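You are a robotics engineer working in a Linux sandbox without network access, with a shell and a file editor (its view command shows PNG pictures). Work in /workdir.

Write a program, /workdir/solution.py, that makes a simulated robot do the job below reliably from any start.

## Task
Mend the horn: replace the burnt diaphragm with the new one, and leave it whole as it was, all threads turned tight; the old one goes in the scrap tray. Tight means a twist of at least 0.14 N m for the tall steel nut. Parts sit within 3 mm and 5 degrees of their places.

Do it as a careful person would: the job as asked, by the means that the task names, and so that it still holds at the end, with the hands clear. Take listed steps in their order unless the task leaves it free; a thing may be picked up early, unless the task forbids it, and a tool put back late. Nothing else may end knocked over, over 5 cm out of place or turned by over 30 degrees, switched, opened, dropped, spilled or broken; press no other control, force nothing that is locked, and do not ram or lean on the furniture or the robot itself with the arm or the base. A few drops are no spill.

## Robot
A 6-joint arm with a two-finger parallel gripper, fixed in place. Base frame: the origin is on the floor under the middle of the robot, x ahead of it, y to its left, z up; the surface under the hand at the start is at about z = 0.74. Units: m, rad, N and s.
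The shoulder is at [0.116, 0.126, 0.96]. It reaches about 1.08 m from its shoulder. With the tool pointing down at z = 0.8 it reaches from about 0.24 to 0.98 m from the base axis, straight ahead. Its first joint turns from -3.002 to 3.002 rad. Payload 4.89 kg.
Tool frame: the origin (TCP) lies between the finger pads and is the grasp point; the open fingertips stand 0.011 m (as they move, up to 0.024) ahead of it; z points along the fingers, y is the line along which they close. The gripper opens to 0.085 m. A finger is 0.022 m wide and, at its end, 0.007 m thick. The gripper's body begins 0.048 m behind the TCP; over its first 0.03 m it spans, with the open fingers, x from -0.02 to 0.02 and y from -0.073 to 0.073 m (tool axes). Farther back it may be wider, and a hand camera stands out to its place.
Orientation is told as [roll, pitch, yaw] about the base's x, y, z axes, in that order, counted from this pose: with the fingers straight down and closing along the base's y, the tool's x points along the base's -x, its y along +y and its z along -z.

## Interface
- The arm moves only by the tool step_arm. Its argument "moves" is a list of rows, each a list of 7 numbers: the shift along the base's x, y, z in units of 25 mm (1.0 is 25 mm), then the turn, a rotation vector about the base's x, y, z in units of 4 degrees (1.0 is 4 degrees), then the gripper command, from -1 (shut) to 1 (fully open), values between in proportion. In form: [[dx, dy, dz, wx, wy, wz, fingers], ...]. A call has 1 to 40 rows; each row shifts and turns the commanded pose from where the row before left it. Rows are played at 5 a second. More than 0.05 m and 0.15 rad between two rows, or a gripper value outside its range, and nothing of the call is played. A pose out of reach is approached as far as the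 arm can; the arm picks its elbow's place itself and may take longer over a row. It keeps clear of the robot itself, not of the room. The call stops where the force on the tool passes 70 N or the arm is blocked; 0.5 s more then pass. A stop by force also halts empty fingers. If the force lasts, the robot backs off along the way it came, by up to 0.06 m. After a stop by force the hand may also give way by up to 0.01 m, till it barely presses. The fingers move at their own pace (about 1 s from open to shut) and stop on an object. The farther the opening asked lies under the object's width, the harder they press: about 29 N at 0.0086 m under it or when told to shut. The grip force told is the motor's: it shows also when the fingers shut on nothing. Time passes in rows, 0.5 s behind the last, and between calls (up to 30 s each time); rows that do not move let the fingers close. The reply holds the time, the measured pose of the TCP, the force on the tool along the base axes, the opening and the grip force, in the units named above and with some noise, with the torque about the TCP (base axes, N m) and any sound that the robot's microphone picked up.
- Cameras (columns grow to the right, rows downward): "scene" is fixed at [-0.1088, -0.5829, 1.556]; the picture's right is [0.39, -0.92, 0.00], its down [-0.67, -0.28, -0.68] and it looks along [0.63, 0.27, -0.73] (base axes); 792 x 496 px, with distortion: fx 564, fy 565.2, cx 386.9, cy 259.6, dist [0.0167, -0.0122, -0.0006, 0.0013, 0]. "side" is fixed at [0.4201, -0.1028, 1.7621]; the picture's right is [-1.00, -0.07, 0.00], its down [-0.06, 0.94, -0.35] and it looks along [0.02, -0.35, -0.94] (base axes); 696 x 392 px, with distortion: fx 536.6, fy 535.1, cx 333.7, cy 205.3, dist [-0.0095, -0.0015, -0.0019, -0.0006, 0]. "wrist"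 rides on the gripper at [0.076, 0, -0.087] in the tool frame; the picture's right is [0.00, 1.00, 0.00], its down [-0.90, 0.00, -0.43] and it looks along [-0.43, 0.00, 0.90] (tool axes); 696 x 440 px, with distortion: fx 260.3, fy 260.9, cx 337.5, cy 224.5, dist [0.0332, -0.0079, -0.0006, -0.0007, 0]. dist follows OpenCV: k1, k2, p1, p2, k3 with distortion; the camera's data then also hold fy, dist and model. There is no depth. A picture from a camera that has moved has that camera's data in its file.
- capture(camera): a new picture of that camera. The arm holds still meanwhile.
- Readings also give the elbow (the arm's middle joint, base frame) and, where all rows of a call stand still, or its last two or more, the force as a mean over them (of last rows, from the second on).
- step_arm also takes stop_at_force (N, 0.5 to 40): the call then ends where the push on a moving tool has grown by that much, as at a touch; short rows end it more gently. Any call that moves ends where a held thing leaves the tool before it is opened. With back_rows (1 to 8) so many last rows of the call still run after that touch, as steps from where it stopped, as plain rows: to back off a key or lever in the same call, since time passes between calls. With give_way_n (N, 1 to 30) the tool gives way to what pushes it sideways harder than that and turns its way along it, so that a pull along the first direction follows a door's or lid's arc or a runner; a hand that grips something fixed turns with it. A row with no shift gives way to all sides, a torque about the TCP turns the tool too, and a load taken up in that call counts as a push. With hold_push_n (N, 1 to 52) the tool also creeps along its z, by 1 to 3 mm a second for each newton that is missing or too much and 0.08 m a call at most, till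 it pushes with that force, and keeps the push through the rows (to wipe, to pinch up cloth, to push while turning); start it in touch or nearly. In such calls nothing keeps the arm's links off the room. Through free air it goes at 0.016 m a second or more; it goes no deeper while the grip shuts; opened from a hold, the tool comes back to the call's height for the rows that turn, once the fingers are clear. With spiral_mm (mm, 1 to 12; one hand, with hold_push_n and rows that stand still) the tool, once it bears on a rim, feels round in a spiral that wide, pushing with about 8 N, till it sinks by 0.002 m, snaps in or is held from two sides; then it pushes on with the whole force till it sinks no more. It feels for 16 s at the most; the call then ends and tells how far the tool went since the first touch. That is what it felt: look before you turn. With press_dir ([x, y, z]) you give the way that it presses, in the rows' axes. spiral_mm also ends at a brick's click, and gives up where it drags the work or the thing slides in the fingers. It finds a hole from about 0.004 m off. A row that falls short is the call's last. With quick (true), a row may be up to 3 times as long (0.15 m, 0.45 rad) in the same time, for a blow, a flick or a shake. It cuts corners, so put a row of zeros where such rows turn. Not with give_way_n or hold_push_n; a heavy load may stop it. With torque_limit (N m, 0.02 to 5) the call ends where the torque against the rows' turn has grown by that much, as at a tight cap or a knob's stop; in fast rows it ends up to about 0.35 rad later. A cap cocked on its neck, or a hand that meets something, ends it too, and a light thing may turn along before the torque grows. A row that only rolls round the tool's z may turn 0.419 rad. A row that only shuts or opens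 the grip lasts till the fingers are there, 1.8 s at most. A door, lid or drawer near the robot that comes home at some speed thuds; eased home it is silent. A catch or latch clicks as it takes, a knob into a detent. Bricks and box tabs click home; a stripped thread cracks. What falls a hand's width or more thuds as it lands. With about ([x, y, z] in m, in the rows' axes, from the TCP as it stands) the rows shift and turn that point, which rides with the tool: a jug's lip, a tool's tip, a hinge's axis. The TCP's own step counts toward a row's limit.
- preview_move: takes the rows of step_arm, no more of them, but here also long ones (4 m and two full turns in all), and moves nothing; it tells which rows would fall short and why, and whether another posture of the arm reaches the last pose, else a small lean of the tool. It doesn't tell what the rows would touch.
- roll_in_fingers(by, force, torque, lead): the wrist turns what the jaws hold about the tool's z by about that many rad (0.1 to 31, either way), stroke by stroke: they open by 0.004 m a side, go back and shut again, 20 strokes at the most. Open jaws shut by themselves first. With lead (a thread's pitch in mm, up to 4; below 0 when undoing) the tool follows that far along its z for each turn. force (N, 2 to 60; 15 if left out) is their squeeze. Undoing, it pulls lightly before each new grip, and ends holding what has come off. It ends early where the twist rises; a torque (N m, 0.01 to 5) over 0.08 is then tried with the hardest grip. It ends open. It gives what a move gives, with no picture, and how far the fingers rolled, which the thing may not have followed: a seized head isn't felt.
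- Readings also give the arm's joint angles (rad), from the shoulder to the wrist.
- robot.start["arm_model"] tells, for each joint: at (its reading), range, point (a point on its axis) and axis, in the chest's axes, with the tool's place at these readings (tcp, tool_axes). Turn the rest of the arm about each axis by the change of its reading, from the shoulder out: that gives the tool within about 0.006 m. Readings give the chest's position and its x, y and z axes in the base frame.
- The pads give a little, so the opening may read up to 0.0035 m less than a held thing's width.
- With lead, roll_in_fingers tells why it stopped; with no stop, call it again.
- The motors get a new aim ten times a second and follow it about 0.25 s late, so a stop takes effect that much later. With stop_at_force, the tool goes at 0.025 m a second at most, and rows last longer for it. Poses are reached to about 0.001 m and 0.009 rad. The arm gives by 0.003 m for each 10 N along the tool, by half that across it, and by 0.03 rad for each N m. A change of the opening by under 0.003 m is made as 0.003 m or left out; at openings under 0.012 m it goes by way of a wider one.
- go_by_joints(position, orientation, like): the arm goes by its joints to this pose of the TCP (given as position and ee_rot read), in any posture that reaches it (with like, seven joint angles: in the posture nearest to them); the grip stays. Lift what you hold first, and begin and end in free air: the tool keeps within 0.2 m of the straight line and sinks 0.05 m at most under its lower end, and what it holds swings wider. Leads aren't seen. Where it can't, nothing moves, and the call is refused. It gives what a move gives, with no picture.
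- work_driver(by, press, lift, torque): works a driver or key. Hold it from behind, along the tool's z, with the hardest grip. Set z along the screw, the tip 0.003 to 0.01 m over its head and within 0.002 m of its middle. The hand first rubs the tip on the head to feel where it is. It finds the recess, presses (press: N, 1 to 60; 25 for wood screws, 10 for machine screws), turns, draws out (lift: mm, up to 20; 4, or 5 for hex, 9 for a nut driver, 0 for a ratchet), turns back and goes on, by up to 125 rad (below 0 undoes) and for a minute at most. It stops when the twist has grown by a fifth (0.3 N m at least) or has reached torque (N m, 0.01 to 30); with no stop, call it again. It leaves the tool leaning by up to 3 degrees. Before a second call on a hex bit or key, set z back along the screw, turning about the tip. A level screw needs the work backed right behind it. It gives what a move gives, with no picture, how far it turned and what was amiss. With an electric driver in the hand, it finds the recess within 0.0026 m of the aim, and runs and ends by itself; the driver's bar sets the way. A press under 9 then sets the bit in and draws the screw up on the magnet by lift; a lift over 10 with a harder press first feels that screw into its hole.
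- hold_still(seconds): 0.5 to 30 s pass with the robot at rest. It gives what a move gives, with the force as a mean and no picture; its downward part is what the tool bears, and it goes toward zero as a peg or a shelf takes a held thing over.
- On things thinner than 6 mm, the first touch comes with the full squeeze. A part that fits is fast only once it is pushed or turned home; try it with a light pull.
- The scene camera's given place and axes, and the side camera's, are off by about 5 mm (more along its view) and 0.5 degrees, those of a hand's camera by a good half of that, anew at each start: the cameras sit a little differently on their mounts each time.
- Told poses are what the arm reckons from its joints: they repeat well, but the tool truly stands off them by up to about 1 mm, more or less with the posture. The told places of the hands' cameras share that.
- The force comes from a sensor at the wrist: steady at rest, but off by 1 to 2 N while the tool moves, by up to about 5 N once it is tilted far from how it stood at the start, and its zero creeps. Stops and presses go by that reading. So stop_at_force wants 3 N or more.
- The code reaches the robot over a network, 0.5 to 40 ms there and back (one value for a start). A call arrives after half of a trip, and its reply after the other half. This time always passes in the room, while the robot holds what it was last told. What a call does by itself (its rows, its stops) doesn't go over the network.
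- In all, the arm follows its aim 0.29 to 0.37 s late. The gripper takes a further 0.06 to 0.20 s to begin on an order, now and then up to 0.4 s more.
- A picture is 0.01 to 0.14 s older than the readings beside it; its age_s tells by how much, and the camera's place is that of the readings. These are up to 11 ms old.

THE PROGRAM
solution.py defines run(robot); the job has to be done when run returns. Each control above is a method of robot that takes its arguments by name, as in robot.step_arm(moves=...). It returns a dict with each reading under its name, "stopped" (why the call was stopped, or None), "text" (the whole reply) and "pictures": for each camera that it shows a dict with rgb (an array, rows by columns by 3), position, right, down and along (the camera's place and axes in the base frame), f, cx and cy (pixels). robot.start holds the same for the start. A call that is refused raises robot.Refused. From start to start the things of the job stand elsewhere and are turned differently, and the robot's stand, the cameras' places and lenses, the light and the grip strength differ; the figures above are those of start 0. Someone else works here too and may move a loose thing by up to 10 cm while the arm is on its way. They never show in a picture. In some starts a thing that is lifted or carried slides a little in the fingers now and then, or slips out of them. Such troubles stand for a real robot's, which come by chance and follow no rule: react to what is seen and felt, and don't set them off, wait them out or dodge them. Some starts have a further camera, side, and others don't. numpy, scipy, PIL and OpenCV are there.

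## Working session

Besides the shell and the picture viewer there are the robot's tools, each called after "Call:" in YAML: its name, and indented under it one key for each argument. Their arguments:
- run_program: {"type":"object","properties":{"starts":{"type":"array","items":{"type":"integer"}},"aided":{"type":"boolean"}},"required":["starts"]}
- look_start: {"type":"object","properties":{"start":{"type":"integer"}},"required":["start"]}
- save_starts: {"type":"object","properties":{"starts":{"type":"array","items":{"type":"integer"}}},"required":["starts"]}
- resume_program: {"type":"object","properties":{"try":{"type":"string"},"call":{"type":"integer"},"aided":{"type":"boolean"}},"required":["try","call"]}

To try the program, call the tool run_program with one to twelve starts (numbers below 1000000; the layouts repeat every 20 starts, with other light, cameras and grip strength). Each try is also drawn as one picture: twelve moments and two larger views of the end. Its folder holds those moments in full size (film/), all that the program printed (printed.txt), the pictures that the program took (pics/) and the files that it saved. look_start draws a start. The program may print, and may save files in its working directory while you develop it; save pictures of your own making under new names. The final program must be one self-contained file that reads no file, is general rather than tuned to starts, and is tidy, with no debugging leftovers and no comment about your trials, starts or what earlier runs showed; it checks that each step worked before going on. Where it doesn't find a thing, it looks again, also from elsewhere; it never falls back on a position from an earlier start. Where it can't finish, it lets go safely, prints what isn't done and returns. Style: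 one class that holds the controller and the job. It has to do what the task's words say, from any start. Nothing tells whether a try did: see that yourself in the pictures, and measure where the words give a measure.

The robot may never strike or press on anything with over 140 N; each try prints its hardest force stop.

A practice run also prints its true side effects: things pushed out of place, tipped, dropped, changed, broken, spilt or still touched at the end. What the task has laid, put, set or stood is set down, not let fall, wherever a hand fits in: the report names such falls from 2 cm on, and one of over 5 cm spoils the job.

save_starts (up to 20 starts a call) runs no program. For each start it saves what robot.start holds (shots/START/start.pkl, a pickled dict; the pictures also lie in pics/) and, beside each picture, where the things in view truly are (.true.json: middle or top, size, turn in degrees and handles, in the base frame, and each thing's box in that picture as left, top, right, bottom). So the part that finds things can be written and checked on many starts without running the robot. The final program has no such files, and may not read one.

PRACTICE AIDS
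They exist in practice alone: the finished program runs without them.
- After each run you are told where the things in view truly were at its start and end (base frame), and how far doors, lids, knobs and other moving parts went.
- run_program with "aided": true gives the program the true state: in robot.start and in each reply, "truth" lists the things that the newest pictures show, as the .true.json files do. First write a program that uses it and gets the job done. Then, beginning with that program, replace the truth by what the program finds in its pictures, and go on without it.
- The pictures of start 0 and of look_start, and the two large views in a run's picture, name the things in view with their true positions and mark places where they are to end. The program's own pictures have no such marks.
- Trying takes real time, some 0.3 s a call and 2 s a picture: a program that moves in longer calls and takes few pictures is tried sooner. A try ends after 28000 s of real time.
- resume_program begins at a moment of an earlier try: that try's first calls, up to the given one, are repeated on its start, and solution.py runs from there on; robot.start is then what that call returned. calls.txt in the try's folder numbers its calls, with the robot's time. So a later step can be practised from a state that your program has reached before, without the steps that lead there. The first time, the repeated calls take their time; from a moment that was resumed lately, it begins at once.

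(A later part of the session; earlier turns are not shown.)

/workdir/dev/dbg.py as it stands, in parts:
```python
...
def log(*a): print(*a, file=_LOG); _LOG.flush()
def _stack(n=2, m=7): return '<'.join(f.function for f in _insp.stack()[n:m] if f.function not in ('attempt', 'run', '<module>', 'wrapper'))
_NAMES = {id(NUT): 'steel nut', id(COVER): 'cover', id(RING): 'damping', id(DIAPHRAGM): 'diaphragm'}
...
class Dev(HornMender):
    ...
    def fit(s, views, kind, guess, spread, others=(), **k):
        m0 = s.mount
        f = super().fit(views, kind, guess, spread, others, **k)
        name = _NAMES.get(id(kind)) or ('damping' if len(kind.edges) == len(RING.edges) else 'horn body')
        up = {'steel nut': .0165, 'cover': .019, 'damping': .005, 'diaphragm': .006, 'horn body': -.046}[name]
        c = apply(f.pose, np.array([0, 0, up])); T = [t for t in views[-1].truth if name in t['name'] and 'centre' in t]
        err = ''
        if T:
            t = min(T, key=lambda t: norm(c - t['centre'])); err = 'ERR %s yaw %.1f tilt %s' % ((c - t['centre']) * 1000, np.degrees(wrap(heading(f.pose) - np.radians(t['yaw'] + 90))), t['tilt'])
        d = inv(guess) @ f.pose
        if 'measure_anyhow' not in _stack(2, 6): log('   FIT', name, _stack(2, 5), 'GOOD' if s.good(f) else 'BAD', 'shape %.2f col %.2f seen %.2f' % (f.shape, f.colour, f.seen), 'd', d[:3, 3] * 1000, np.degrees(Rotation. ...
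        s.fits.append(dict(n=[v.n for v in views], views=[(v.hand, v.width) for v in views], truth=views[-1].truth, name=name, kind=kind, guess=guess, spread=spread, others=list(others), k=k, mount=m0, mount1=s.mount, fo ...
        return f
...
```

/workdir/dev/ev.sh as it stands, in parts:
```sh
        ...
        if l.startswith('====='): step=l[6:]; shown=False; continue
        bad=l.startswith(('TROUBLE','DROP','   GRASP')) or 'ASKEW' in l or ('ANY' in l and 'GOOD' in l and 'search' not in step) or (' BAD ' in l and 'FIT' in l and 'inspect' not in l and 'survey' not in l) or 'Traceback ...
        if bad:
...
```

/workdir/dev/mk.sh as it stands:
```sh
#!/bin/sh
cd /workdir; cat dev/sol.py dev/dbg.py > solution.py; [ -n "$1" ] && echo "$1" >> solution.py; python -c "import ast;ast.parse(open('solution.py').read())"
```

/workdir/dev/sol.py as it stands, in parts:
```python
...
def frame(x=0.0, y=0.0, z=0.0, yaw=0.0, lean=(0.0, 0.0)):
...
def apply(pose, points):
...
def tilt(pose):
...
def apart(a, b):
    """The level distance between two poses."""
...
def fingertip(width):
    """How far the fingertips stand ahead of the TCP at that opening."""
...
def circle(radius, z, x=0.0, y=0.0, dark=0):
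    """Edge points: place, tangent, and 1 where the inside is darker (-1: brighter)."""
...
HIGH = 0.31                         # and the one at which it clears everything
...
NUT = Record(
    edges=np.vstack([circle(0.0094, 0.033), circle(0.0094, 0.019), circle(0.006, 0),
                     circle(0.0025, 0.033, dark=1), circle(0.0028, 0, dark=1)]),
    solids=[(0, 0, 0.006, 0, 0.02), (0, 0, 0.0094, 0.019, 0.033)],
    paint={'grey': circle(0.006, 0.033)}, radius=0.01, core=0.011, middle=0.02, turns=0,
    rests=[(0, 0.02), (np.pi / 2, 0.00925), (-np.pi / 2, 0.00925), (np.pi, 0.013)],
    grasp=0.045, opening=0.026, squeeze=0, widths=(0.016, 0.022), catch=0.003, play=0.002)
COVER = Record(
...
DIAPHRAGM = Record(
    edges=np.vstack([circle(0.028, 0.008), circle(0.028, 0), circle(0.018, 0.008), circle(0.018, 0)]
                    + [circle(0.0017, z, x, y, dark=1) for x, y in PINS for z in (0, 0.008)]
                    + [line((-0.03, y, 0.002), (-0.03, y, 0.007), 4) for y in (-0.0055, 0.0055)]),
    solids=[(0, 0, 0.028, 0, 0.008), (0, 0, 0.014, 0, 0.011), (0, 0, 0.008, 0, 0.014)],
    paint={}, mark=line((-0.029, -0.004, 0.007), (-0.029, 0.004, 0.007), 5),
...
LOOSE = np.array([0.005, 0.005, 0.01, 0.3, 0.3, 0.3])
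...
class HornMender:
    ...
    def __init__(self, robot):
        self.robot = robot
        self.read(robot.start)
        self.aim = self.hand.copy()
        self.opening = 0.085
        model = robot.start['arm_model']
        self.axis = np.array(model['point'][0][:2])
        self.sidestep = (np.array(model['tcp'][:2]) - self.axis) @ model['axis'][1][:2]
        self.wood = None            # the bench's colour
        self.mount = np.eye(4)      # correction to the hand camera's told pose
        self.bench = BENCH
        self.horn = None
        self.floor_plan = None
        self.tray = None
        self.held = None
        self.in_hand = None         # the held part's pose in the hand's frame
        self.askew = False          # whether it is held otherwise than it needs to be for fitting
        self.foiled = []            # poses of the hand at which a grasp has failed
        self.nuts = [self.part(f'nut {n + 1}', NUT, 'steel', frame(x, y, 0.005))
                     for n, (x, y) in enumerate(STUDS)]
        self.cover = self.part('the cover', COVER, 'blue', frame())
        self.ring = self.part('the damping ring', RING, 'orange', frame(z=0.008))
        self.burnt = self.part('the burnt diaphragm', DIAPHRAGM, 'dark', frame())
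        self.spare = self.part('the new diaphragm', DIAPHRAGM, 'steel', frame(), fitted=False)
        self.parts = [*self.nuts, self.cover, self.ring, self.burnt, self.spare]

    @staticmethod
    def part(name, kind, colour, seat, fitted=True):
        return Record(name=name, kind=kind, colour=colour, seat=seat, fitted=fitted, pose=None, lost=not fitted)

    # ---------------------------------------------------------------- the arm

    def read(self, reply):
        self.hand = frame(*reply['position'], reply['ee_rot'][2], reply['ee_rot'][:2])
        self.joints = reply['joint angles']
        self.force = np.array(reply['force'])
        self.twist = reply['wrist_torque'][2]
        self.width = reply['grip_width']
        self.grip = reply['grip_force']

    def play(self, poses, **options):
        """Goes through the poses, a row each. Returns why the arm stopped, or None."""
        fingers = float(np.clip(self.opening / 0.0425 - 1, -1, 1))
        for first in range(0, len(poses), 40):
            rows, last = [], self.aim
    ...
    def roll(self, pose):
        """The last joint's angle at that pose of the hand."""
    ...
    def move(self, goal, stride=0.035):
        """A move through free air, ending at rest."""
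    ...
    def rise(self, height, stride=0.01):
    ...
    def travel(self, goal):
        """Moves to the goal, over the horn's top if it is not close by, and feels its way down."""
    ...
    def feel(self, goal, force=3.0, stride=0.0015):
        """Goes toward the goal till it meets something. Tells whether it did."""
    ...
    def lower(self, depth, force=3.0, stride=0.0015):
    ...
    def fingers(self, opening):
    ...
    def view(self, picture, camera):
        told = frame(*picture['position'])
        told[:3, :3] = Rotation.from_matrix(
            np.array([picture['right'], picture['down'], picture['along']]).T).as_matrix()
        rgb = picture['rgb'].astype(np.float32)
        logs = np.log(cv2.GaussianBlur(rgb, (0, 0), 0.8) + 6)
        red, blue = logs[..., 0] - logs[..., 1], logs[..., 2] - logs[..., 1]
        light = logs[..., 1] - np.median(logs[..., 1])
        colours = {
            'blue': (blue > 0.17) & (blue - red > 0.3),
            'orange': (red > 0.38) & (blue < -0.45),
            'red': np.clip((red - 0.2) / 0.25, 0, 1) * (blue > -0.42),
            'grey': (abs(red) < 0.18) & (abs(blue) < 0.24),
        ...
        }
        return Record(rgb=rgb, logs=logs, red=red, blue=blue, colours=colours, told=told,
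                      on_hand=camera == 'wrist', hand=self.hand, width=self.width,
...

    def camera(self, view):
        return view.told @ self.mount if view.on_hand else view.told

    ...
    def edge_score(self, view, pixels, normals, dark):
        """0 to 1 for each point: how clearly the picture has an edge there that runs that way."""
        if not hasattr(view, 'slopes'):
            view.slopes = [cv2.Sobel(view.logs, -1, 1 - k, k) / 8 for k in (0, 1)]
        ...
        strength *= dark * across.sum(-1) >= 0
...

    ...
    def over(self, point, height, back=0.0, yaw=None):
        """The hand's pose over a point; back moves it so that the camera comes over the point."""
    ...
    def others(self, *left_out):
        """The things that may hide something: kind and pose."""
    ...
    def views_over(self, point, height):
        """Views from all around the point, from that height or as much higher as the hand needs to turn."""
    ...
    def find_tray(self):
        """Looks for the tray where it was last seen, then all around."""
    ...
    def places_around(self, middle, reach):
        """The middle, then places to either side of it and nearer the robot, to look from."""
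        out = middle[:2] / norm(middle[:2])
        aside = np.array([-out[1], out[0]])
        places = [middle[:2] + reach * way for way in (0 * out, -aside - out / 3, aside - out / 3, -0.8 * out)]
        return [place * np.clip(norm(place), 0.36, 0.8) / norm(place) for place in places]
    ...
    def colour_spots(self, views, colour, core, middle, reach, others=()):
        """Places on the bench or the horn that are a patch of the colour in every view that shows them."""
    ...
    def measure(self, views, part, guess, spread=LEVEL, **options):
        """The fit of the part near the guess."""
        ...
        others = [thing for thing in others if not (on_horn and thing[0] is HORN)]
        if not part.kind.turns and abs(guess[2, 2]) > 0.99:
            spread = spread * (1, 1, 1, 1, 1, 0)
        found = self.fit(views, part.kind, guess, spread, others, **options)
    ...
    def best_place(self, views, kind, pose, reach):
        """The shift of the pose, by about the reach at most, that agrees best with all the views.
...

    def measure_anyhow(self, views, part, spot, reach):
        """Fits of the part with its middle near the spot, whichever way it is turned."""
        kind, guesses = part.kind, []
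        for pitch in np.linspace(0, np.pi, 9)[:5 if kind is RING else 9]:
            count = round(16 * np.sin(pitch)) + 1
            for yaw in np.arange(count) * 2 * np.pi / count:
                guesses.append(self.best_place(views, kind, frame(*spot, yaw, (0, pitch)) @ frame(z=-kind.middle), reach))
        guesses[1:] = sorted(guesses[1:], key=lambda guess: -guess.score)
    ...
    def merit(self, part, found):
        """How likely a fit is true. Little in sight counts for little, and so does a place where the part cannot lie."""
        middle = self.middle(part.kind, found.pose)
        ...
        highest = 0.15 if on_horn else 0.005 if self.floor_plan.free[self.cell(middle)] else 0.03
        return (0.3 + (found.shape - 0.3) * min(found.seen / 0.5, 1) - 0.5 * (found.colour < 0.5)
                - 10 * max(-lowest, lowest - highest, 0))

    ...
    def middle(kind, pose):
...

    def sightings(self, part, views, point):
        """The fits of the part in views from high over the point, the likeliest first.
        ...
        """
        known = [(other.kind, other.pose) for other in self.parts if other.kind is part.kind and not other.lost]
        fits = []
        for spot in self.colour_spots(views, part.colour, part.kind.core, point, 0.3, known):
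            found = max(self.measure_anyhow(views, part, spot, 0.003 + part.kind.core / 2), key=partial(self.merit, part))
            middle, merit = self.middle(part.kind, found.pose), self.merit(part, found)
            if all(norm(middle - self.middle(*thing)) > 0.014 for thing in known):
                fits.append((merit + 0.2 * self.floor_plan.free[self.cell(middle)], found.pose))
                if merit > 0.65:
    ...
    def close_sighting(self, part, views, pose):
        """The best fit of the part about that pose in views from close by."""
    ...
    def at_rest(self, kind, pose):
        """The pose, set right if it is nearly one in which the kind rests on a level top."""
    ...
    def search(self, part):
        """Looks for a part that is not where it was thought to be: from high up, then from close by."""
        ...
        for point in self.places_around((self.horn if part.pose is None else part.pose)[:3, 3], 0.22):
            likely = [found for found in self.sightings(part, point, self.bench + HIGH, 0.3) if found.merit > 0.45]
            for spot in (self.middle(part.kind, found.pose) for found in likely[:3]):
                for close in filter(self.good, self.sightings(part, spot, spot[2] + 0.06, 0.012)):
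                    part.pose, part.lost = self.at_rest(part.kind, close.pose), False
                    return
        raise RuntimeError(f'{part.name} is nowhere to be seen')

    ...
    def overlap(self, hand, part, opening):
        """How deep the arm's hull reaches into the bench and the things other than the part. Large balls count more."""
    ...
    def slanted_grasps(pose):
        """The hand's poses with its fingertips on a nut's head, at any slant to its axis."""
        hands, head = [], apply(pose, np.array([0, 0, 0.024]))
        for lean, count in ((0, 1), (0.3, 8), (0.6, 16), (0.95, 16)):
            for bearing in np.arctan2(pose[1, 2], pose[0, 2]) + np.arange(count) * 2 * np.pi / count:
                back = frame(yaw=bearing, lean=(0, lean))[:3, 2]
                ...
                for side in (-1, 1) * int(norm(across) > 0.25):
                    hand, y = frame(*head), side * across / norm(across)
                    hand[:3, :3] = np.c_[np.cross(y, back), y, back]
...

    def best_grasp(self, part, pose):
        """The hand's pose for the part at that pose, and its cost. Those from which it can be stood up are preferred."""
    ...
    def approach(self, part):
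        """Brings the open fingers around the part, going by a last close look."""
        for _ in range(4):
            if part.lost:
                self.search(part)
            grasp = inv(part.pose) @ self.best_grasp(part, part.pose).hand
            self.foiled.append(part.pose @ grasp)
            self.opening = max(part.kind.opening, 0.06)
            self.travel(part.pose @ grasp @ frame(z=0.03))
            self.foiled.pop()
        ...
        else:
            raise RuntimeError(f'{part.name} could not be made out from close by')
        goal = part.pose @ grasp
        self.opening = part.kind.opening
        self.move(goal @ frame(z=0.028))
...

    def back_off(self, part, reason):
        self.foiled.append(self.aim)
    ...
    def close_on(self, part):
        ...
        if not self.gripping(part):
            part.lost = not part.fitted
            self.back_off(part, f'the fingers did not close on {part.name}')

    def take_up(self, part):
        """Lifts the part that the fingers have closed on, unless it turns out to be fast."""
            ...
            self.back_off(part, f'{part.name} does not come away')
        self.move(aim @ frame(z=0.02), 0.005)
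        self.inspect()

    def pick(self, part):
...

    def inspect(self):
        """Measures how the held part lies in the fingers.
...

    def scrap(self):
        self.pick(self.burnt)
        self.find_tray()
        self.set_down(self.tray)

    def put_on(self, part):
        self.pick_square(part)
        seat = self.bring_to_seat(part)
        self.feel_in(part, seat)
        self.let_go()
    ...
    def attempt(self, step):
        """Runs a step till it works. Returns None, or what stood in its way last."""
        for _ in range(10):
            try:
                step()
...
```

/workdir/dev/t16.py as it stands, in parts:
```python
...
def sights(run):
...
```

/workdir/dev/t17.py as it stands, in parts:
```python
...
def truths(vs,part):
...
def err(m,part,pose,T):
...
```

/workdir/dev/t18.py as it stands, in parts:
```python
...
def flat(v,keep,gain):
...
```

View /workdir/dev/a.png

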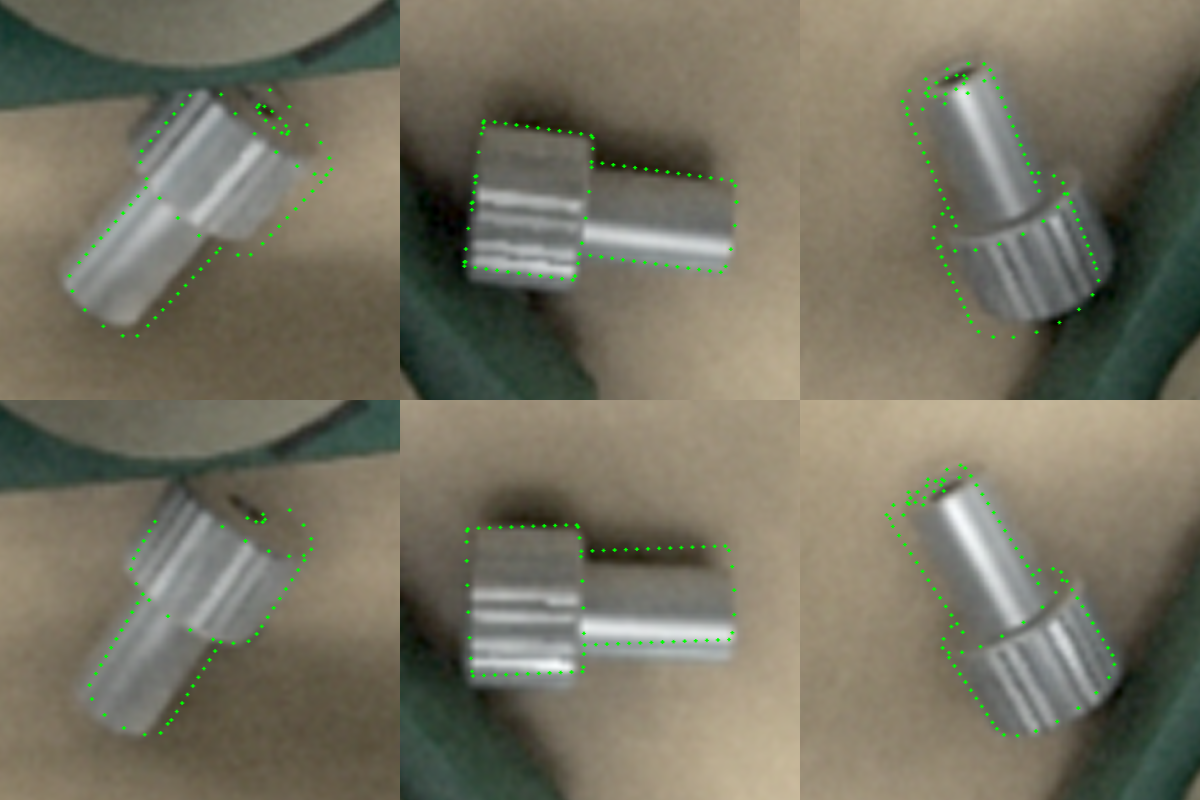

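```bash
cd /workdir && cat > dev/t19.py <<'E'
from t18 import *
for arg in sys.argv[1:]:
    run,*rng=arg.split(':'); lo,hi=map(int,rng) if rng else (0,9999); last=None
    for m,s,vs,part in sights(run):
        if not lo<=s['n'][0]<=hi: continue
        T=truths(vs,part); vs=[flat(v,.5,3) for v in vs]
        if s['reach']>0.1:
            P=m.sightings(part,vs,s['point']); last=P
            print(run,s['n'][0],part.name,'HIGH',' | '.join('%s m%.2f'%(err(m,part,p,T),m.merit(part,m.measure(vs,part,p,LOOSE,reaches=(1.5,)))) for p in P[:3]))
        elif last:
            p=min(last,key=lambda p:norm(m.middle(part.kind,p)-s['point']))
            if norm(m.middle(part.kind,p)-s['point'])>0.03: continue
            f=m.close_sighting(part,vs,p)
            print('      ',s['n'][0],'close',err(m,part,f.pose,T),'shape %.2f seen %.2f merit %.2f'%(f.shape,f.seen,m.merit(part,f)))
E
(python dev/t19.py 022_start1:0:545 > /tmp/a.txt 2>&1 &  python dev/t19.py 022_start3:0:450 022_start12:0:400 022_start3:700:2000 > /tmp/b.txt 2>&1; wait); cat /tmp/a.txt /tmp/b.txt | cut -c1-200
```

```text
022_start1 33 the new diaphragm HIGH [1. 1. 1.] tilt 1/0 m0.76
       44 close [1. 0. 1.] tilt 0/0 shape 0.79 seen 0.62 merit 0.79
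022_start1 107 nut 1 HIGH [ 1. -0.  0.] tilt 1/0 m0.85
       118 close [1. 0. 1.] tilt 1/0 shape 0.76 seen 0.77 merit 0.76
022_start1 145 nut 1 HIGH [ 251. -182. -105.] tilt 127/0 m0.43 | [ -65. -123. -109.] tilt 153/0 m0.47
       156 close [ -70. -125. -101.] tilt 45/0 shape 0.11 seen 0.16 merit 0.24
       168 close [ -65. -122. -110.] tilt 155/0 shape 0.11 seen 1.06 merit 0.08
       180 close [ 256. -180. -113.] tilt 75/0 shape 0.31 seen 1.19 merit 0.31
022_start1 191 nut 1 HIGH [ 260. -187. -111.] tilt 103/0 m0.43 | [ 257. -179. -105.] tilt 87/0 m0.42
022_start1 213 nut 1 HIGH [-63.  35.   3.] tilt 130/0 m0.28 | [ -61. -118.  -96.] tilt 132/0 m0.47 | [-45. -17.  -5.] tilt 135/0 m0.44
       237 close [-38. -24. -14.] tilt 74/0 shape 0.29 seen 1.00 merit 0.29
022_start1 254 nut 1 HIGH [ 1. -0.  2.] tilt 1/0 m0.83
       265 close [1. 0. 1.] tilt 1/0 shape 0.75 seen 0.76 merit 0.75
022_start1 276 nut 1 HIGH [ 1.  6. -2.] tilt 9/0 m0.63 | [ 260. -190. -110.] tilt 104/0 m0.43
       287 close [ 258. -190. -109.] tilt 82/0 shape 0.31 seen 1.19 merit 0.31
       299 close [ 1. -0.  1.] tilt 1/0 shape 0.73 seen 0.78 merit 0.73
022_start1 328 nut 1 HIGH [ 0. -1.  1.] tilt 2/0 m0.88
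       339 close [ 1. -0.  1.] tilt 0/0 shape 0.73 seen 0.76 merit 0.73
022_start1 508 the cover HIGH [ 1. -1. -0.] tilt 1/0 m0.63
       519 close [ 1. -0.  0.] tilt 0/0 shape 0.76 seen 0.94 merit 0.76
022_start1 530 the cover HIGH [ 1.  1. -2.] tilt 1/0 m0.70
       541 close [ 0. -0. -0.] tilt 0/0 shape 0.75 seen 0.94 merit 0.75
022_start3 33 the new diaphragm HIGH [-0.  1.  1.] tilt 1/0 m0.76 | [214.  99.  -4.] tilt 96/0 m0.39
       44 close [-0.  1.  1.] tilt 1/0 shape 0.77 seen 0.62 merit 0.77
022_start3 109 nut 1 HIGH [-0.  0.  0.] tilt 0/0 m0.82
       120 close [0. 0. 1.] tilt 1/0 shape 0.75 seen 0.75 merit 0.75
022_start3 146 nut 1 HIGH [-0.  0.  0.] tilt 0/0 m0.82
       157 close [1. 0. 1.] tilt 3/0 shape 0.77 seen 0.74 merit 0.77
022_start3 185 nut 1 HIGH [-2.  0.  2.] tilt 4/0 m0.87
       196 close [-0.  1.  1.] tilt 0/0 shape 0.72 seen 0.73 merit 0.72
022_start3 222 nut 1 HIGH [-0. -0.  2.] tilt 1/0 m0.89
       233 close [-0.  0.  1.] tilt 0/0 shape 0.72 seen 0.73 merit 0.72
022_start3 425 the damping ring HIGH 
022_start3 435 the damping ring HIGH [-1.  3. -6.] tilt 12/0 m0.68
       446 close [ 0.  0. -1.] tilt 4/0 shape 0.87 seen 0.62 merit 0.87
022_start12 33 the new diaphragm HIGH [ 1. -0.  1.] tilt 1/0 m0.77
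       44 close [ 1. -0.  1.] tilt 0/0 shape 0.77 seen 0.62 merit 0.77
022_start12 110 nut 1 HIGH [ 1. -1.  1.] tilt 91/90 m0.51 | [0. 1. 3.] tilt 125/90 m0.28
       121 close [ 1. -0.  1.] tilt 91/90 shape 0.59 seen 1.09 merit 0.58
022_start12 206 nut 1 HIGH [ 1. -2.  3.] tilt 97/90 m0.50 | [ 1.  0. -7.] tilt 96/90 m0.26 | [  91. -137.    5.] tilt 97/90 m0.44
       217 close [ 1. -1.  1.] tilt 90/90 shape 0.60 seen 1.04 merit 0.60
       230 close [ 2. -3. -1.] tilt 109/90 shape 0.38 seen 1.10 merit 0.32
       242 close [  90. -137.    1.] tilt 84/90 shape 0.28 seen 1.22 merit 0.28
022_start12 253 nut 1 HIGH [1. 0. 2.] tilt 79/90 m0.50 | [ 1. -1.  1.] tilt 110/90 m0.47 | [-255. -291.   17.] tilt 122/90 m0.26
       264 close [ 1. -1.  1.] tilt 91/90 shape 0.61 seen 1.04 merit 0.60
       277 close [ 1. -1.  1.] tilt 89/90 shape 0.63 seen 1.01 merit 0.63
022_start3 711 the damping ring HIGH [ 1.  2. -5.] tilt 7/0 m0.86
       722 close [ 0.  1. -1.] tilt 3/0 shape 0.87 seen 0.62 merit 0.87
022_start3 734 the damping ring HIGH 
022_start3 744 the damping ring HIGH [-0.  2. -5.] tilt 10/0 m0.67
       755 close [ 0.  1. -1.] tilt 3/0 shape 0.88 seen 0.62 merit 0.88
022_start3 766 the damping ring HIGH [ 2. -0. -5.] tilt 4/0 m0.59 | [ 2. -0. -6.] tilt 4/0 m0.59
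       777 close [ 1.  0. -1.] tilt 4/0 shape 0.87 seen 0.62 merit 0.87
022_start3 788 the damping ring HIGH [ 1.  1. -5.] tilt 8/0 m0.86
       799 close [ 0.  1. -1.] tilt 2/0 shape 0.89 seen 0.62 merit 0.89
022_start3 811 the damping ring HIGH 
022_start3 821 the damping ring HIGH [-0.  2. -4.] tilt 10/0 m0.69
       832 close [ 1.  1. -1.] tilt 3/0 shape 0.88 seen 0.63 merit 0.88
022_start3 843 the damping ring HIGH [ 2.  0. -5.] tilt 4/0 m0.59
       854 close [ 0.  1. -1.] tilt 3/0 shape 0.88 seen 0.62 merit 0.88
022_start3 865 the damping ring HIGH [ 1.  1. -6.] tilt 8/0 m0.87
       876 close [ 0.  0. -1.] tilt 4/0 shape 0.87 seen 0.62 merit 0.87
022_start3 888 the damping ring HIGH 
022_start3 899 the damping ring HIGH [-1.  2. -5.] tilt 10/0 m0.69
       910 close [-0.  1. -1.] tilt 3/0 shape 0.87 seen 0.62 merit 0.87
022_start3 921 the damping ring HIGH [ 3. -1. -6.] tilt 4/0 m0.59
       932 close [ 1.  1. -1.] tilt 3/0 shape 0.87 seen 0.62 merit 0.87
022_start3 943 the damping ring HIGH [ 1.  1. -5.] tilt 7/0 m0.86
       954 close [ 0.  1. -1.] tilt 3/0 shape 0.89 seen 0.62 merit 0.89
022_start3 966 the damping ring HIGH 
022_start3 976 the damping ring HIGH [-1.  3. -6.] tilt 11/0 m0.68
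       987 close [ 1.  1. -1.] tilt 2/0 shape 0.88 seen 0.62 merit 0.88
022_start3 998 the damping ring HIGH [-14.   8.  14.] tilt 3/0 m0.53
       1009 close [-8.  0. 14.] tilt 22/0 shape 0.46 seen 0.60 merit 0.46
022_start3 1061 the burnt diaphragm HIGH [-0.  0.  2.] tilt 3/0 m0.76
       1072 close [0. 1. 1.] tilt 1/0 shape 0.84 seen 0.61 merit 0.84
022_start3 1094 the burnt diaphragm HIGH [ 0. -0.  1.] tilt 1/0 m0.76
       1105 close [0. 0. 1.] tilt 0/0 shape 0.84 seen 0.61 merit 0.84
022_start3 1127 the burnt diaphragm HIGH [-0.  1.  1.] tilt 4/0 m0.76
       1138 close [0. 1. 1.] tilt 1/0 shape 0.84 seen 0.61 merit 0.84
022_start3 1160 the burnt diaphragm HIGH [-1.  0.  1.] tilt 3/0 m0.76
       1171 close [-0.  1.  1.] tilt 1/0 shape 0.84 seen 0.61 merit 0.84
022_start3 1193 the burnt diaphragm HIGH [-0.  0.  1.] tilt 2/0 m0.76
       1204 close [0. 0. 1.] tilt 1/0 shape 0.84 seen 0.61 merit 0.84
022_start3 1364 the new diaphragm HIGH [-0.  0.  2.] tilt 0/0 m0.70
       1375 close [0. 0. 0.] tilt 1/0 shape 0.73 seen 0.61 merit 0.73
```

```bash
cd /workdir && N=200 sh dev/ev.sh 022_start3 | awk '$1>1230 || /^==/' | tail -32; N=200 sh dev/ev.sh 022_start12 | grep -E "GRASP|TROUBLE" | head -14
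```

```text
== take_off ['nut 1']
== take_off ['the damping ring']
== scrap []
1235 TROUBLE RuntimeError('the fingers met something on their way to the burnt diaphragm')
1235  GRASP the burnt diaphragm at [ -56.78 -297.79 -97.67] tilt 0 cost 89.2 lean 0.00 roll -0.1 overlap 0.1726
1243 TROUBLE RuntimeError('the fingers met something on their way to the burnt diaphragm')
1243  GRASP the burnt diaphragm at [ -56.38 -297.7 -97.67] tilt 0 cost 93.2 lean 0.00 roll -0.1 overlap 0.1726
== put_on ['the new diaphragm']
1265  GRASP the new diaphragm at [ -68.43 -187.55 -69.44] tilt 180 cost 7.0 lean 0.00 roll -0.2 overlap 0.0000
1270  GRASP the new diaphragm at [ -68.59 -187.87 -69.44] tilt 180 cost 7.7 lean 0.00 roll 2.5 overlap 0.0000
1275  GRASP the new diaphragm at [ -68.09 -187.5 -69.44] tilt 180 cost 9.7 lean 0.00 roll -0.2 overlap 0.0000
1280  GRASP the new diaphragm at [ -68.61 -187.67 -69.44] tilt 180 cost 7.7 lean 0.00 roll 2.6 overlap 0.0000
1285 TROUBLE RuntimeError('the new diaphragm could not be made out from close by')
1285  GRASP the new diaphragm at [ -68.33 -187.33 -69.44] tilt 180 cost 9.7 lean 0.00 roll -0.2 overlap 0.0000
1290  GRASP the new diaphragm at [ -68.58 -187.53 -69.44] tilt 180 cost 7.7 lean 0.00 roll 2.6 overlap 0.0000
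1295  GRASP the new diaphragm at [ -68.42 -187.56 -69.44] tilt 180 cost 9.7 lean 0.00 roll -0.2 overlap 0.0000
1300  GRASP the new diaphragm at [ -68.66 -187.52 -69.44] tilt 180 cost 7.7 lean 0.00 roll 2.6 overlap 0.0000
1305 TROUBLE RuntimeError('the new diaphragm could not be made out from close by')
1305  GRASP the new diaphragm at [ -68.15 -187.55 -69.44] tilt 180 cost 9.7 lean 0.00 roll -0.2 overlap 0.0000
1310  GRASP the new diaphragm at [ -68.57 -187.6 -69.44] tilt 180 cost 7.7 lean 0.00 roll 2.6 overlap 0.0000
1315  GRASP the new diaphragm at [ -68.49 -187.21 -69.44] tilt 180 cost 9.7 lean 0.00 roll -0.2 overlap 0.0000
1320  GRASP the new diaphragm at [ -68.54 -187.52 -69.44] tilt 180 cost 7.7 lean 0.00 roll 2.6 overlap 0.0000
1331  INHAND diaphragm true [ 0.82 -0.18 -16.4 ] yaw -176 tilt 0 before [ 0.51 0.04 -20.34] after [ 0.26 -0.51 -20.34] yaw 176.4 tilt 179.6 ASKEW
1337  INHAND diaphragm true [ -0.05 -0.33 -16.9 ] yaw -176 tilt 0 before [ 0.26 -0.51 -20.34] after [ 0.07 0.15 -20.34] yaw 162.2 tilt 179.6 ASKEW
1343  GRASP the new diaphragm at [-151.69 139.48 -90. ] tilt 180 cost 7.1 lean 0.00 roll 0.4 overlap 0.0000
1348  GRASP the new diaphragm at [-151.07 139.88 -90. ] tilt 180 cost 7.0 lean 0.00 roll 0.1 overlap 0.0000
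1358 TROUBLE RuntimeError('the fingers did not close on the new diaphragm')
1370  ANY the new diaphragm spot [437. 400. 780.] GOOD shape 0.72 col 1.00 seen 0.61 at [434.69 399.04 752.35] tilt 0 true ([0.435, 0.399, 0.749], 0)
1381  ANY the new diaphragm spot [435. 396. 748.] GOOD shape 0.75 col 1.00 seen 0.61 at [435.13 399.26 751.22] tilt 0 true ([0.435, 0.399, 0.749], 0)
104 TROUBLE RuntimeError('nut 1 has left the fingers')
127  GRASP nut 1 at [ 44.17 -158.49 -95.75] tilt 90 cost 16.2 lean 0.60 roll -2.4 overlap 0.0272
136 TROUBLE RuntimeError('the fingers met something on their way to nut 1')
136  GRASP nut 1 at [ 43.4 -161.82 -95.75] tilt 90 cost 15.8 lean 0.60 roll 0.8 overlap 0.0272
145 TROUBLE RuntimeError('the fingers met something on their way to nut 1')
145  GRASP nut 1 at [ 43.65 -161.58 -95.75] tilt 90 cost 19.8 lean 0.60 roll 0.8 overlap 0.0272
153 TROUBLE RuntimeError('the fingers met something on their way to nut 1')
153  GRASP nut 1 at [ 43.69 -161.34 -95.75] tilt 90 cost 20.2 lean 0.60 roll -2.3 overlap 0.0272
162 TROUBLE RuntimeError('the fingers met something on their way to nut 1')
162  GRASP nut 1 at [ 43.36 -161.59 -95.75] tilt 90 cost 23.6 lean 0.60 roll 0.8 overlap 0.0272
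171 TROUBLE RuntimeError('the fingers met something on their way to nut 1')
171  GRASP nut 1 at [ 43.66 -161.38 -95.75] tilt 90 cost 24.0 lean 0.60 roll -2.3 overlap 0.0272
180 TROUBLE RuntimeError('the fingers met something on their way to nut 1')
180  GRASP nut 1 at [ 43.55 -161.82 -95.75] tilt 90 cost 26.7 lean 0.60 roll -2.3 overlap 0.0345
```

```bash
cd /workdir && python - <<'E'
s=open('dev/sol.py').read()
def rep(a,b,n=1):
    global s
    assert s.count(a)==n,(a,s.count(a))
    s=s.replace(a,b)
rep('''    def camera(self, view):
''','''    @staticmethod
    def tinted(view):
        """The view with stronger colours and weaker shading, so that steel shows by its outline and not its gleam."""
        if not hasattr(view, 'tinted'):
            light = view.logs.mean(-1, keepdims=True)
            logs = 3 * (view.logs - light) + 0.5 * (light - light.mean())
            view.tinted = Record(**{**vars(view), 'rgb': 120 * np.exp(logs), 'logs': logs, 'slopes': None})
        return view.tinted

    def camera(self, view):
''')
rep("return Record(rgb=rgb, logs=logs, red=red, blue=blue, colours=colours, told=told,","return Record(rgb=rgb, logs=logs, slopes=None, red=red, blue=blue, colours=colours, told=told,")
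rep("if not hasattr(view, 'slopes'):","if view.slopes is None:")
rep('''        if not part.kind.turns and abs(guess[2, 2]) > 0.99:
''','''        if part.kind is NUT and (part.lost or tilt(guess) > 0.5):
            views = [self.tinted(view) for view in views]
        if not part.kind.turns and abs(guess[2, 2]) > 0.99:
''')
rep('''        kind, guesses = part.kind, []
        for pitch''','''        kind, guesses = part.kind, []
        pictures = [self.tinted(view) for view in views] if kind is NUT else views
        for pitch''')
rep("self.best_place(views, kind, frame(*spot, yaw, (0, pitch)) @ frame(z=-kind.middle), reach))","self.best_place(pictures, kind, frame(*spot, yaw, (0, pitch)) @ frame(z=-kind.middle), reach))")
rep('''        """How likely a fit is true. Little in sight counts for little, and so does a place where the part cannot lie."""''',
'''        """How likely a fit is true, by what is seen of the part and by whether it can lie like that."""''')
rep('''- 0.5 * (found.colour < 0.5)
                - 10 * max(-lowest, lowest - highest, 0))''','''- 0.5 * (found.colour < 0.5)
                + 0.05 * (tilt(found.pose) < 0.2) - 10 * max(-lowest, lowest - highest, 0))''')
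rep('''            likely = [found for found in self.sightings(part, point, self.bench + HIGH, 0.3) if found.merit > 0.45]
            for spot in (self.middle(part.kind, found.pose) for found in likely[:3]):
                for close in filter(self.good, self.sightings(part, spot, spot[2] + 0.06, 0.012)):
                    part.pose, part.lost = self.at_rest(part.kind, close.pose), False
                    return
''','''            for pose in self.sightings(part, self.views_over(point, self.bench + HIGH), point)[:3]:
                middle = self.middle(part.kind, pose)
                found = self.close_sighting(part, self.views_over(middle, middle[2] + 0.06), pose)
                if self.merit(part, found) > 0.5 and not self.known(part, found.pose):
                    part.pose, part.lost = self.at_rest(part.kind, found.pose), False
                    return
''')
rep('''        known = [(other.kind, other.pose) for other in self.parts if other.kind is part.kind and not other.lost]
        fits = []
        for spot in self.colour_spots(views, part.colour, part.kind.core, point, 0.3, known):
''','''        alike, fits = [thing for thing in self.others() if thing[0] is part.kind], []
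        for spot in self.colour_spots(views, part.colour, part.kind.core, point, 0.3, alike):
''')
rep('''            if all(norm(middle - self.middle(*thing)) > 0.014 for thing in known):
''','''            if not self.known(part, found.pose):
''')
rep('''    def sightings(self, part, views, point):''','''    def known(self, part, pose):
        """Whether the pose is that of another part of the same kind."""
        return any(kind is part.kind and norm(self.middle(kind, pose) - self.middle(kind, other)) < 0.014
                   for kind, other in self.others(part))

    def sightings(self, part, views, point):''')
rep('''        """The middle, then places to either side of it and nearer the robot, to look from."""
        out = middle[:2] / norm(middle[:2])
        aside = np.array([-out[1], out[0]])
        places = [middle[:2] + reach * way''','''        """Places to look from: by the middle, to either side of it and nearer the robot. No two rounds are the same."""
        self.rounds += 1
        middle = apply(frame(*middle, 2.4 * self.rounds), np.array([0.045, 0, 0]))
        out = middle[:2] / norm(middle[:2])
        aside = np.array([-out[1], out[0]])
        places = [middle[:2] + reach * way''')
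rep('''        self.foiled = []  ''','''        self.rounds = 0             # how often things have been searched for
        self.foiled = []  ''')
# shank grasp
rep('''        """The hand's poses with its fingertips on a nut's head, at any slant to its axis."""
        hands, head = [], apply(pose, np.array([0, 0, 0.024]))
        for lean, count in ((0, 1), (0.3, 8), (0.6, 16), (0.95, 16)):
''','''        """The hand's poses with its fingertips on a nut's head, at any slant to its axis, or across its shank."""
        hands = []
        for along, lean, count in ((0.024, 0, 1), (0.024, 0.3, 8), (0.024, 0.6, 16), (0.024, 0.95, 16), (0.005, 0, 1)):
''')
rep("hand, y = frame(*head), side * across / norm(across)","hand, y = frame(*apply(pose, np.array([0, 0, along]))), side * across / norm(across)")
rep("widths=(0.016, 0.022)","widths=(0.009, 0.022)")
rep('''        for _ in range(4):
            if part.lost:
                self.search(part)
            grasp =''','''        for _ in range(4):
            if part.lost:
                self.search(part)
            if not part.fitted and sum(apart(hand, part.pose) < 0.06 for hand in self.foiled) > 2:
                self.drag_clear(part)
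                self.search(part)
            grasp =''')
rep('''        else:
            raise RuntimeError(f'{part.name} could not be made out from close by')
''','''        else:
            part.lost = not part.fitted
            raise RuntimeError(f'{part.name} could not be made out from close by')
''')
rep('''    def back_off(self, part, reason):''','''    def drag_clear(self, part):
        """Sets the shut fingers on a part that they cannot get round, and draws it toward open ground."""
        self.foiled = []
        top = apply(part.pose, part.kind.edges[:, :3])[:, 2].max()
        hands = [self.over(self.middle(part.kind, part.pose), top + fingertip(0)) @ frame(yaw=yaw)
                 for yaw in np.linspace(-1.5, 1.5, 13)]
        hand = min(hands, key=lambda hand: self.overlap(hand, part, 0) + 0.001 * abs(self.roll(hand)))
        way = min(circle(0.04, 0)[::5, :3], key=lambda way: sum(
            self.overlap(frame(*way * share + (0, 0, -0.01)) @ hand @ frame(yaw=yaw), part, part.kind.opening)
            for share in (0.5, 1, 1.5) for yaw in (-0.8, 0, 0.8, 1.6)))
        self.fingers(0)
        self.travel(frame(z=0.02) @ hand)
        part.lost = True
        if self.lower(0.03):
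            self.feel(frame(*way) @ self.aim, 10, 0.003)
        self.rise(0.03)

    def back_off(self, part, reason):''')
rep('''        self.move(aim @ frame(z=0.02), 0.005)
        self.inspect()''','''        self.foiled = []
        self.move(aim @ frame(z=0.02), 0.005)
        self.inspect()''')
rep('''    def scrap(self):
        self.pick(self.burnt)
''','''    def scrap(self):
        if self.burnt.lost:
            self.search(self.burnt)
            self.find_tray()
            offset = self.middle(DIAPHRAGM, self.burnt.pose) - self.tray
            if norm(offset[:2]) < 0.045 and offset[2] < 0.016:
                return
        self.pick(self.burnt)
''')
rep("for _ in range(10):\n            try:","for _ in range(15):\n            try:")
open('dev/sol.py','w').write(s)

s=open('dev/dbg.py').read()
a=s.index('    def measure_anyhow'); b=s.index('    def best_grasp')
s=s[:a]+'''    def report(s, tag, part, views, pose):
        name = _NAMES[id(part.kind)]; c = s.middle(part.kind, pose)
        T = [t for v in views for t in v.truth if name in t['name'] and 'centre' in t]; t = min(T, key=lambda t: norm(c - t['centre'])) if T else None
        log('   ANY', tag, part.name, 'at', (c * 1000).round(), 'tilt %.0f' % np.degrees(tilt(pose)), 'true', t and (t['centre'], t['tilt']))
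    def note(s, part, views, point, reach):
        _SIGHTS.append(dict(n=[v.n for v in views], part=[p is part for p in s.parts].index(True), point=point, height=0, reach=reach, state=pickle.dumps((s.mount, s.bench, s.horn, [(p.pose, p.fitted, p.lost) for p in s.parts]))))
    def close_sighting(s, part, views, pose):
        s.note(part, views, s.middle(part.kind, pose), 0.012); f = super().close_sighting(part, views, pose)
        s.report('close merit %.2f' % s.merit(part, f), part, views, f.pose); return f
    def drag_clear(s, part):
        log('DROP (drag)', part.name); super().drag_clear(part)
'''+s[b:]
a=s.index('    def sightings'); b=s.index('    def inspect')
s=s[:a]+'''    def sightings(s, part, views, point):
        s.note(part, views, point, 0.3); r = super().sightings(part, views, point)
        log('   ANY high: %d' % len(r)); return r
'''+s[b:]
s=s.replace("if 'measure_anyhow' not in _stack(2, 6): log(","if 'measure_anyhow' not in _stack(2, 7) and 'sighting' not in _stack(2, 7): log(")
s=s.replace("        s.fits.append(dict(","        if 'sighting' not in _stack(2, 8): s.fits.append(dict(")
open('dev/dbg.py','w').write(s)
s=open('dev/ev.sh').read()
s=s.replace("('ANY' in l and 'GOOD' in l and 'search' not in step)","('ANY' in l and 'search' not in step)")
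open('dev/ev.sh','w').write(s)
E
(python dev/t17.py 022_start1:0:125 022_start3:0:50 022_start5 > /tmp/a.txt 2>&1 &  python dev/t17.py  022_start12:0:400 022_start3:1300:1400 > /tmp/b.txt 2>&1; wait); cat /tmp/a.txt /tmp/b.txt | cut -c1-200
sh dev/mk.sh "INJECT = {'steel nut': 0.1, 'cover': 0.08, 'damping': 0.08, 'diaphragm': 0.08, 'most': 5}; SALT = 1"
```

```text
022_start1 33 the new diaphragm HIGH 9s [1. 1. 1.] tilt 0/0 m0.81
       44 close 2s [1. 0. 1.] tilt 0/0 shape 0.81 seen 0.62 merit 0.86
022_start1 107 nut 1 HIGH 2s [ 1. -0. -0.] tilt 1/0 m0.90
       118 close 2s [ 1. -0.  1.] tilt 3/0 shape 0.74 seen 0.77 merit 0.79
022_start3 33 the new diaphragm HIGH 7s [-0.  1.  1.] tilt 1/0 m0.82 | [209. 100.  -3.] tilt 68/0 m0.49
       44 close 2s [-0.  1.  1.] tilt 0/0 shape 0.79 seen 0.62 merit 0.84
022_start5 33 the new diaphragm HIGH 4s [0. 0. 2.] tilt 0/0 m0.83 | [156. 168. 107.] tilt 106/0 m0.47
       44 close 2s [ 1. -1.  1.] tilt 0/0 shape 0.74 seen 0.61 merit 0.79
022_start12 33 the new diaphragm HIGH 5s [ 1. -0.  1.] tilt 1/0 m0.81
       44 close 2s [ 1. -0.  1.] tilt 0/0 shape 0.80 seen 0.62 merit 0.85
022_start12 110 nut 1 HIGH 6s [ 1. -1.  1.] tilt 94/90 m0.51 | [ 1. -1. -2.] tilt 82/90 m0.29
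       121 close 2s [ 1. -0.  1.] tilt 91/90 shape 0.60 seen 1.09 merit 0.60
022_start12 206 nut 1 HIGH 7s [ 1. -2.  3.] tilt 98/90 m0.52 | [3. 0. 6.] tilt 101/90 m0.34 | [  97. -132.    9.] tilt 108/90 m0.43
       217 close 2s [ 1. -1.  1.] tilt 90/90 shape 0.61 seen 1.04 merit 0.61
       230 close 3s [ 1. -1.  1.] tilt 89/90 shape 0.62 seen 1.05 merit 0.62
       242 close 2s [  91. -135.   10.] tilt 87/90 shape 0.28 seen 1.15 merit 0.28
022_start12 253 nut 1 HIGH 6s [-1. -2.  4.] tilt 106/90 m0.53 | [-0. -1.  2.] tilt 105/90 m0.52 | [-276. -271.    9.] tilt 9/90 m0.29
       264 close 2s [ 1. -1.  1.] tilt 91/90 shape 0.61 seen 1.04 merit 0.61
       277 close 2s [ 1. -1.  1.] tilt 91/90 shape 0.62 seen 1.03 merit 0.62
022_start3 1364 the new diaphragm HIGH 2s [-0.  0.  1.] tilt 0/0 m0.77
       1375 close 2s [0. 0. 0.] tilt 0/0 shape 0.75 seen 0.61 merit 0.80
```

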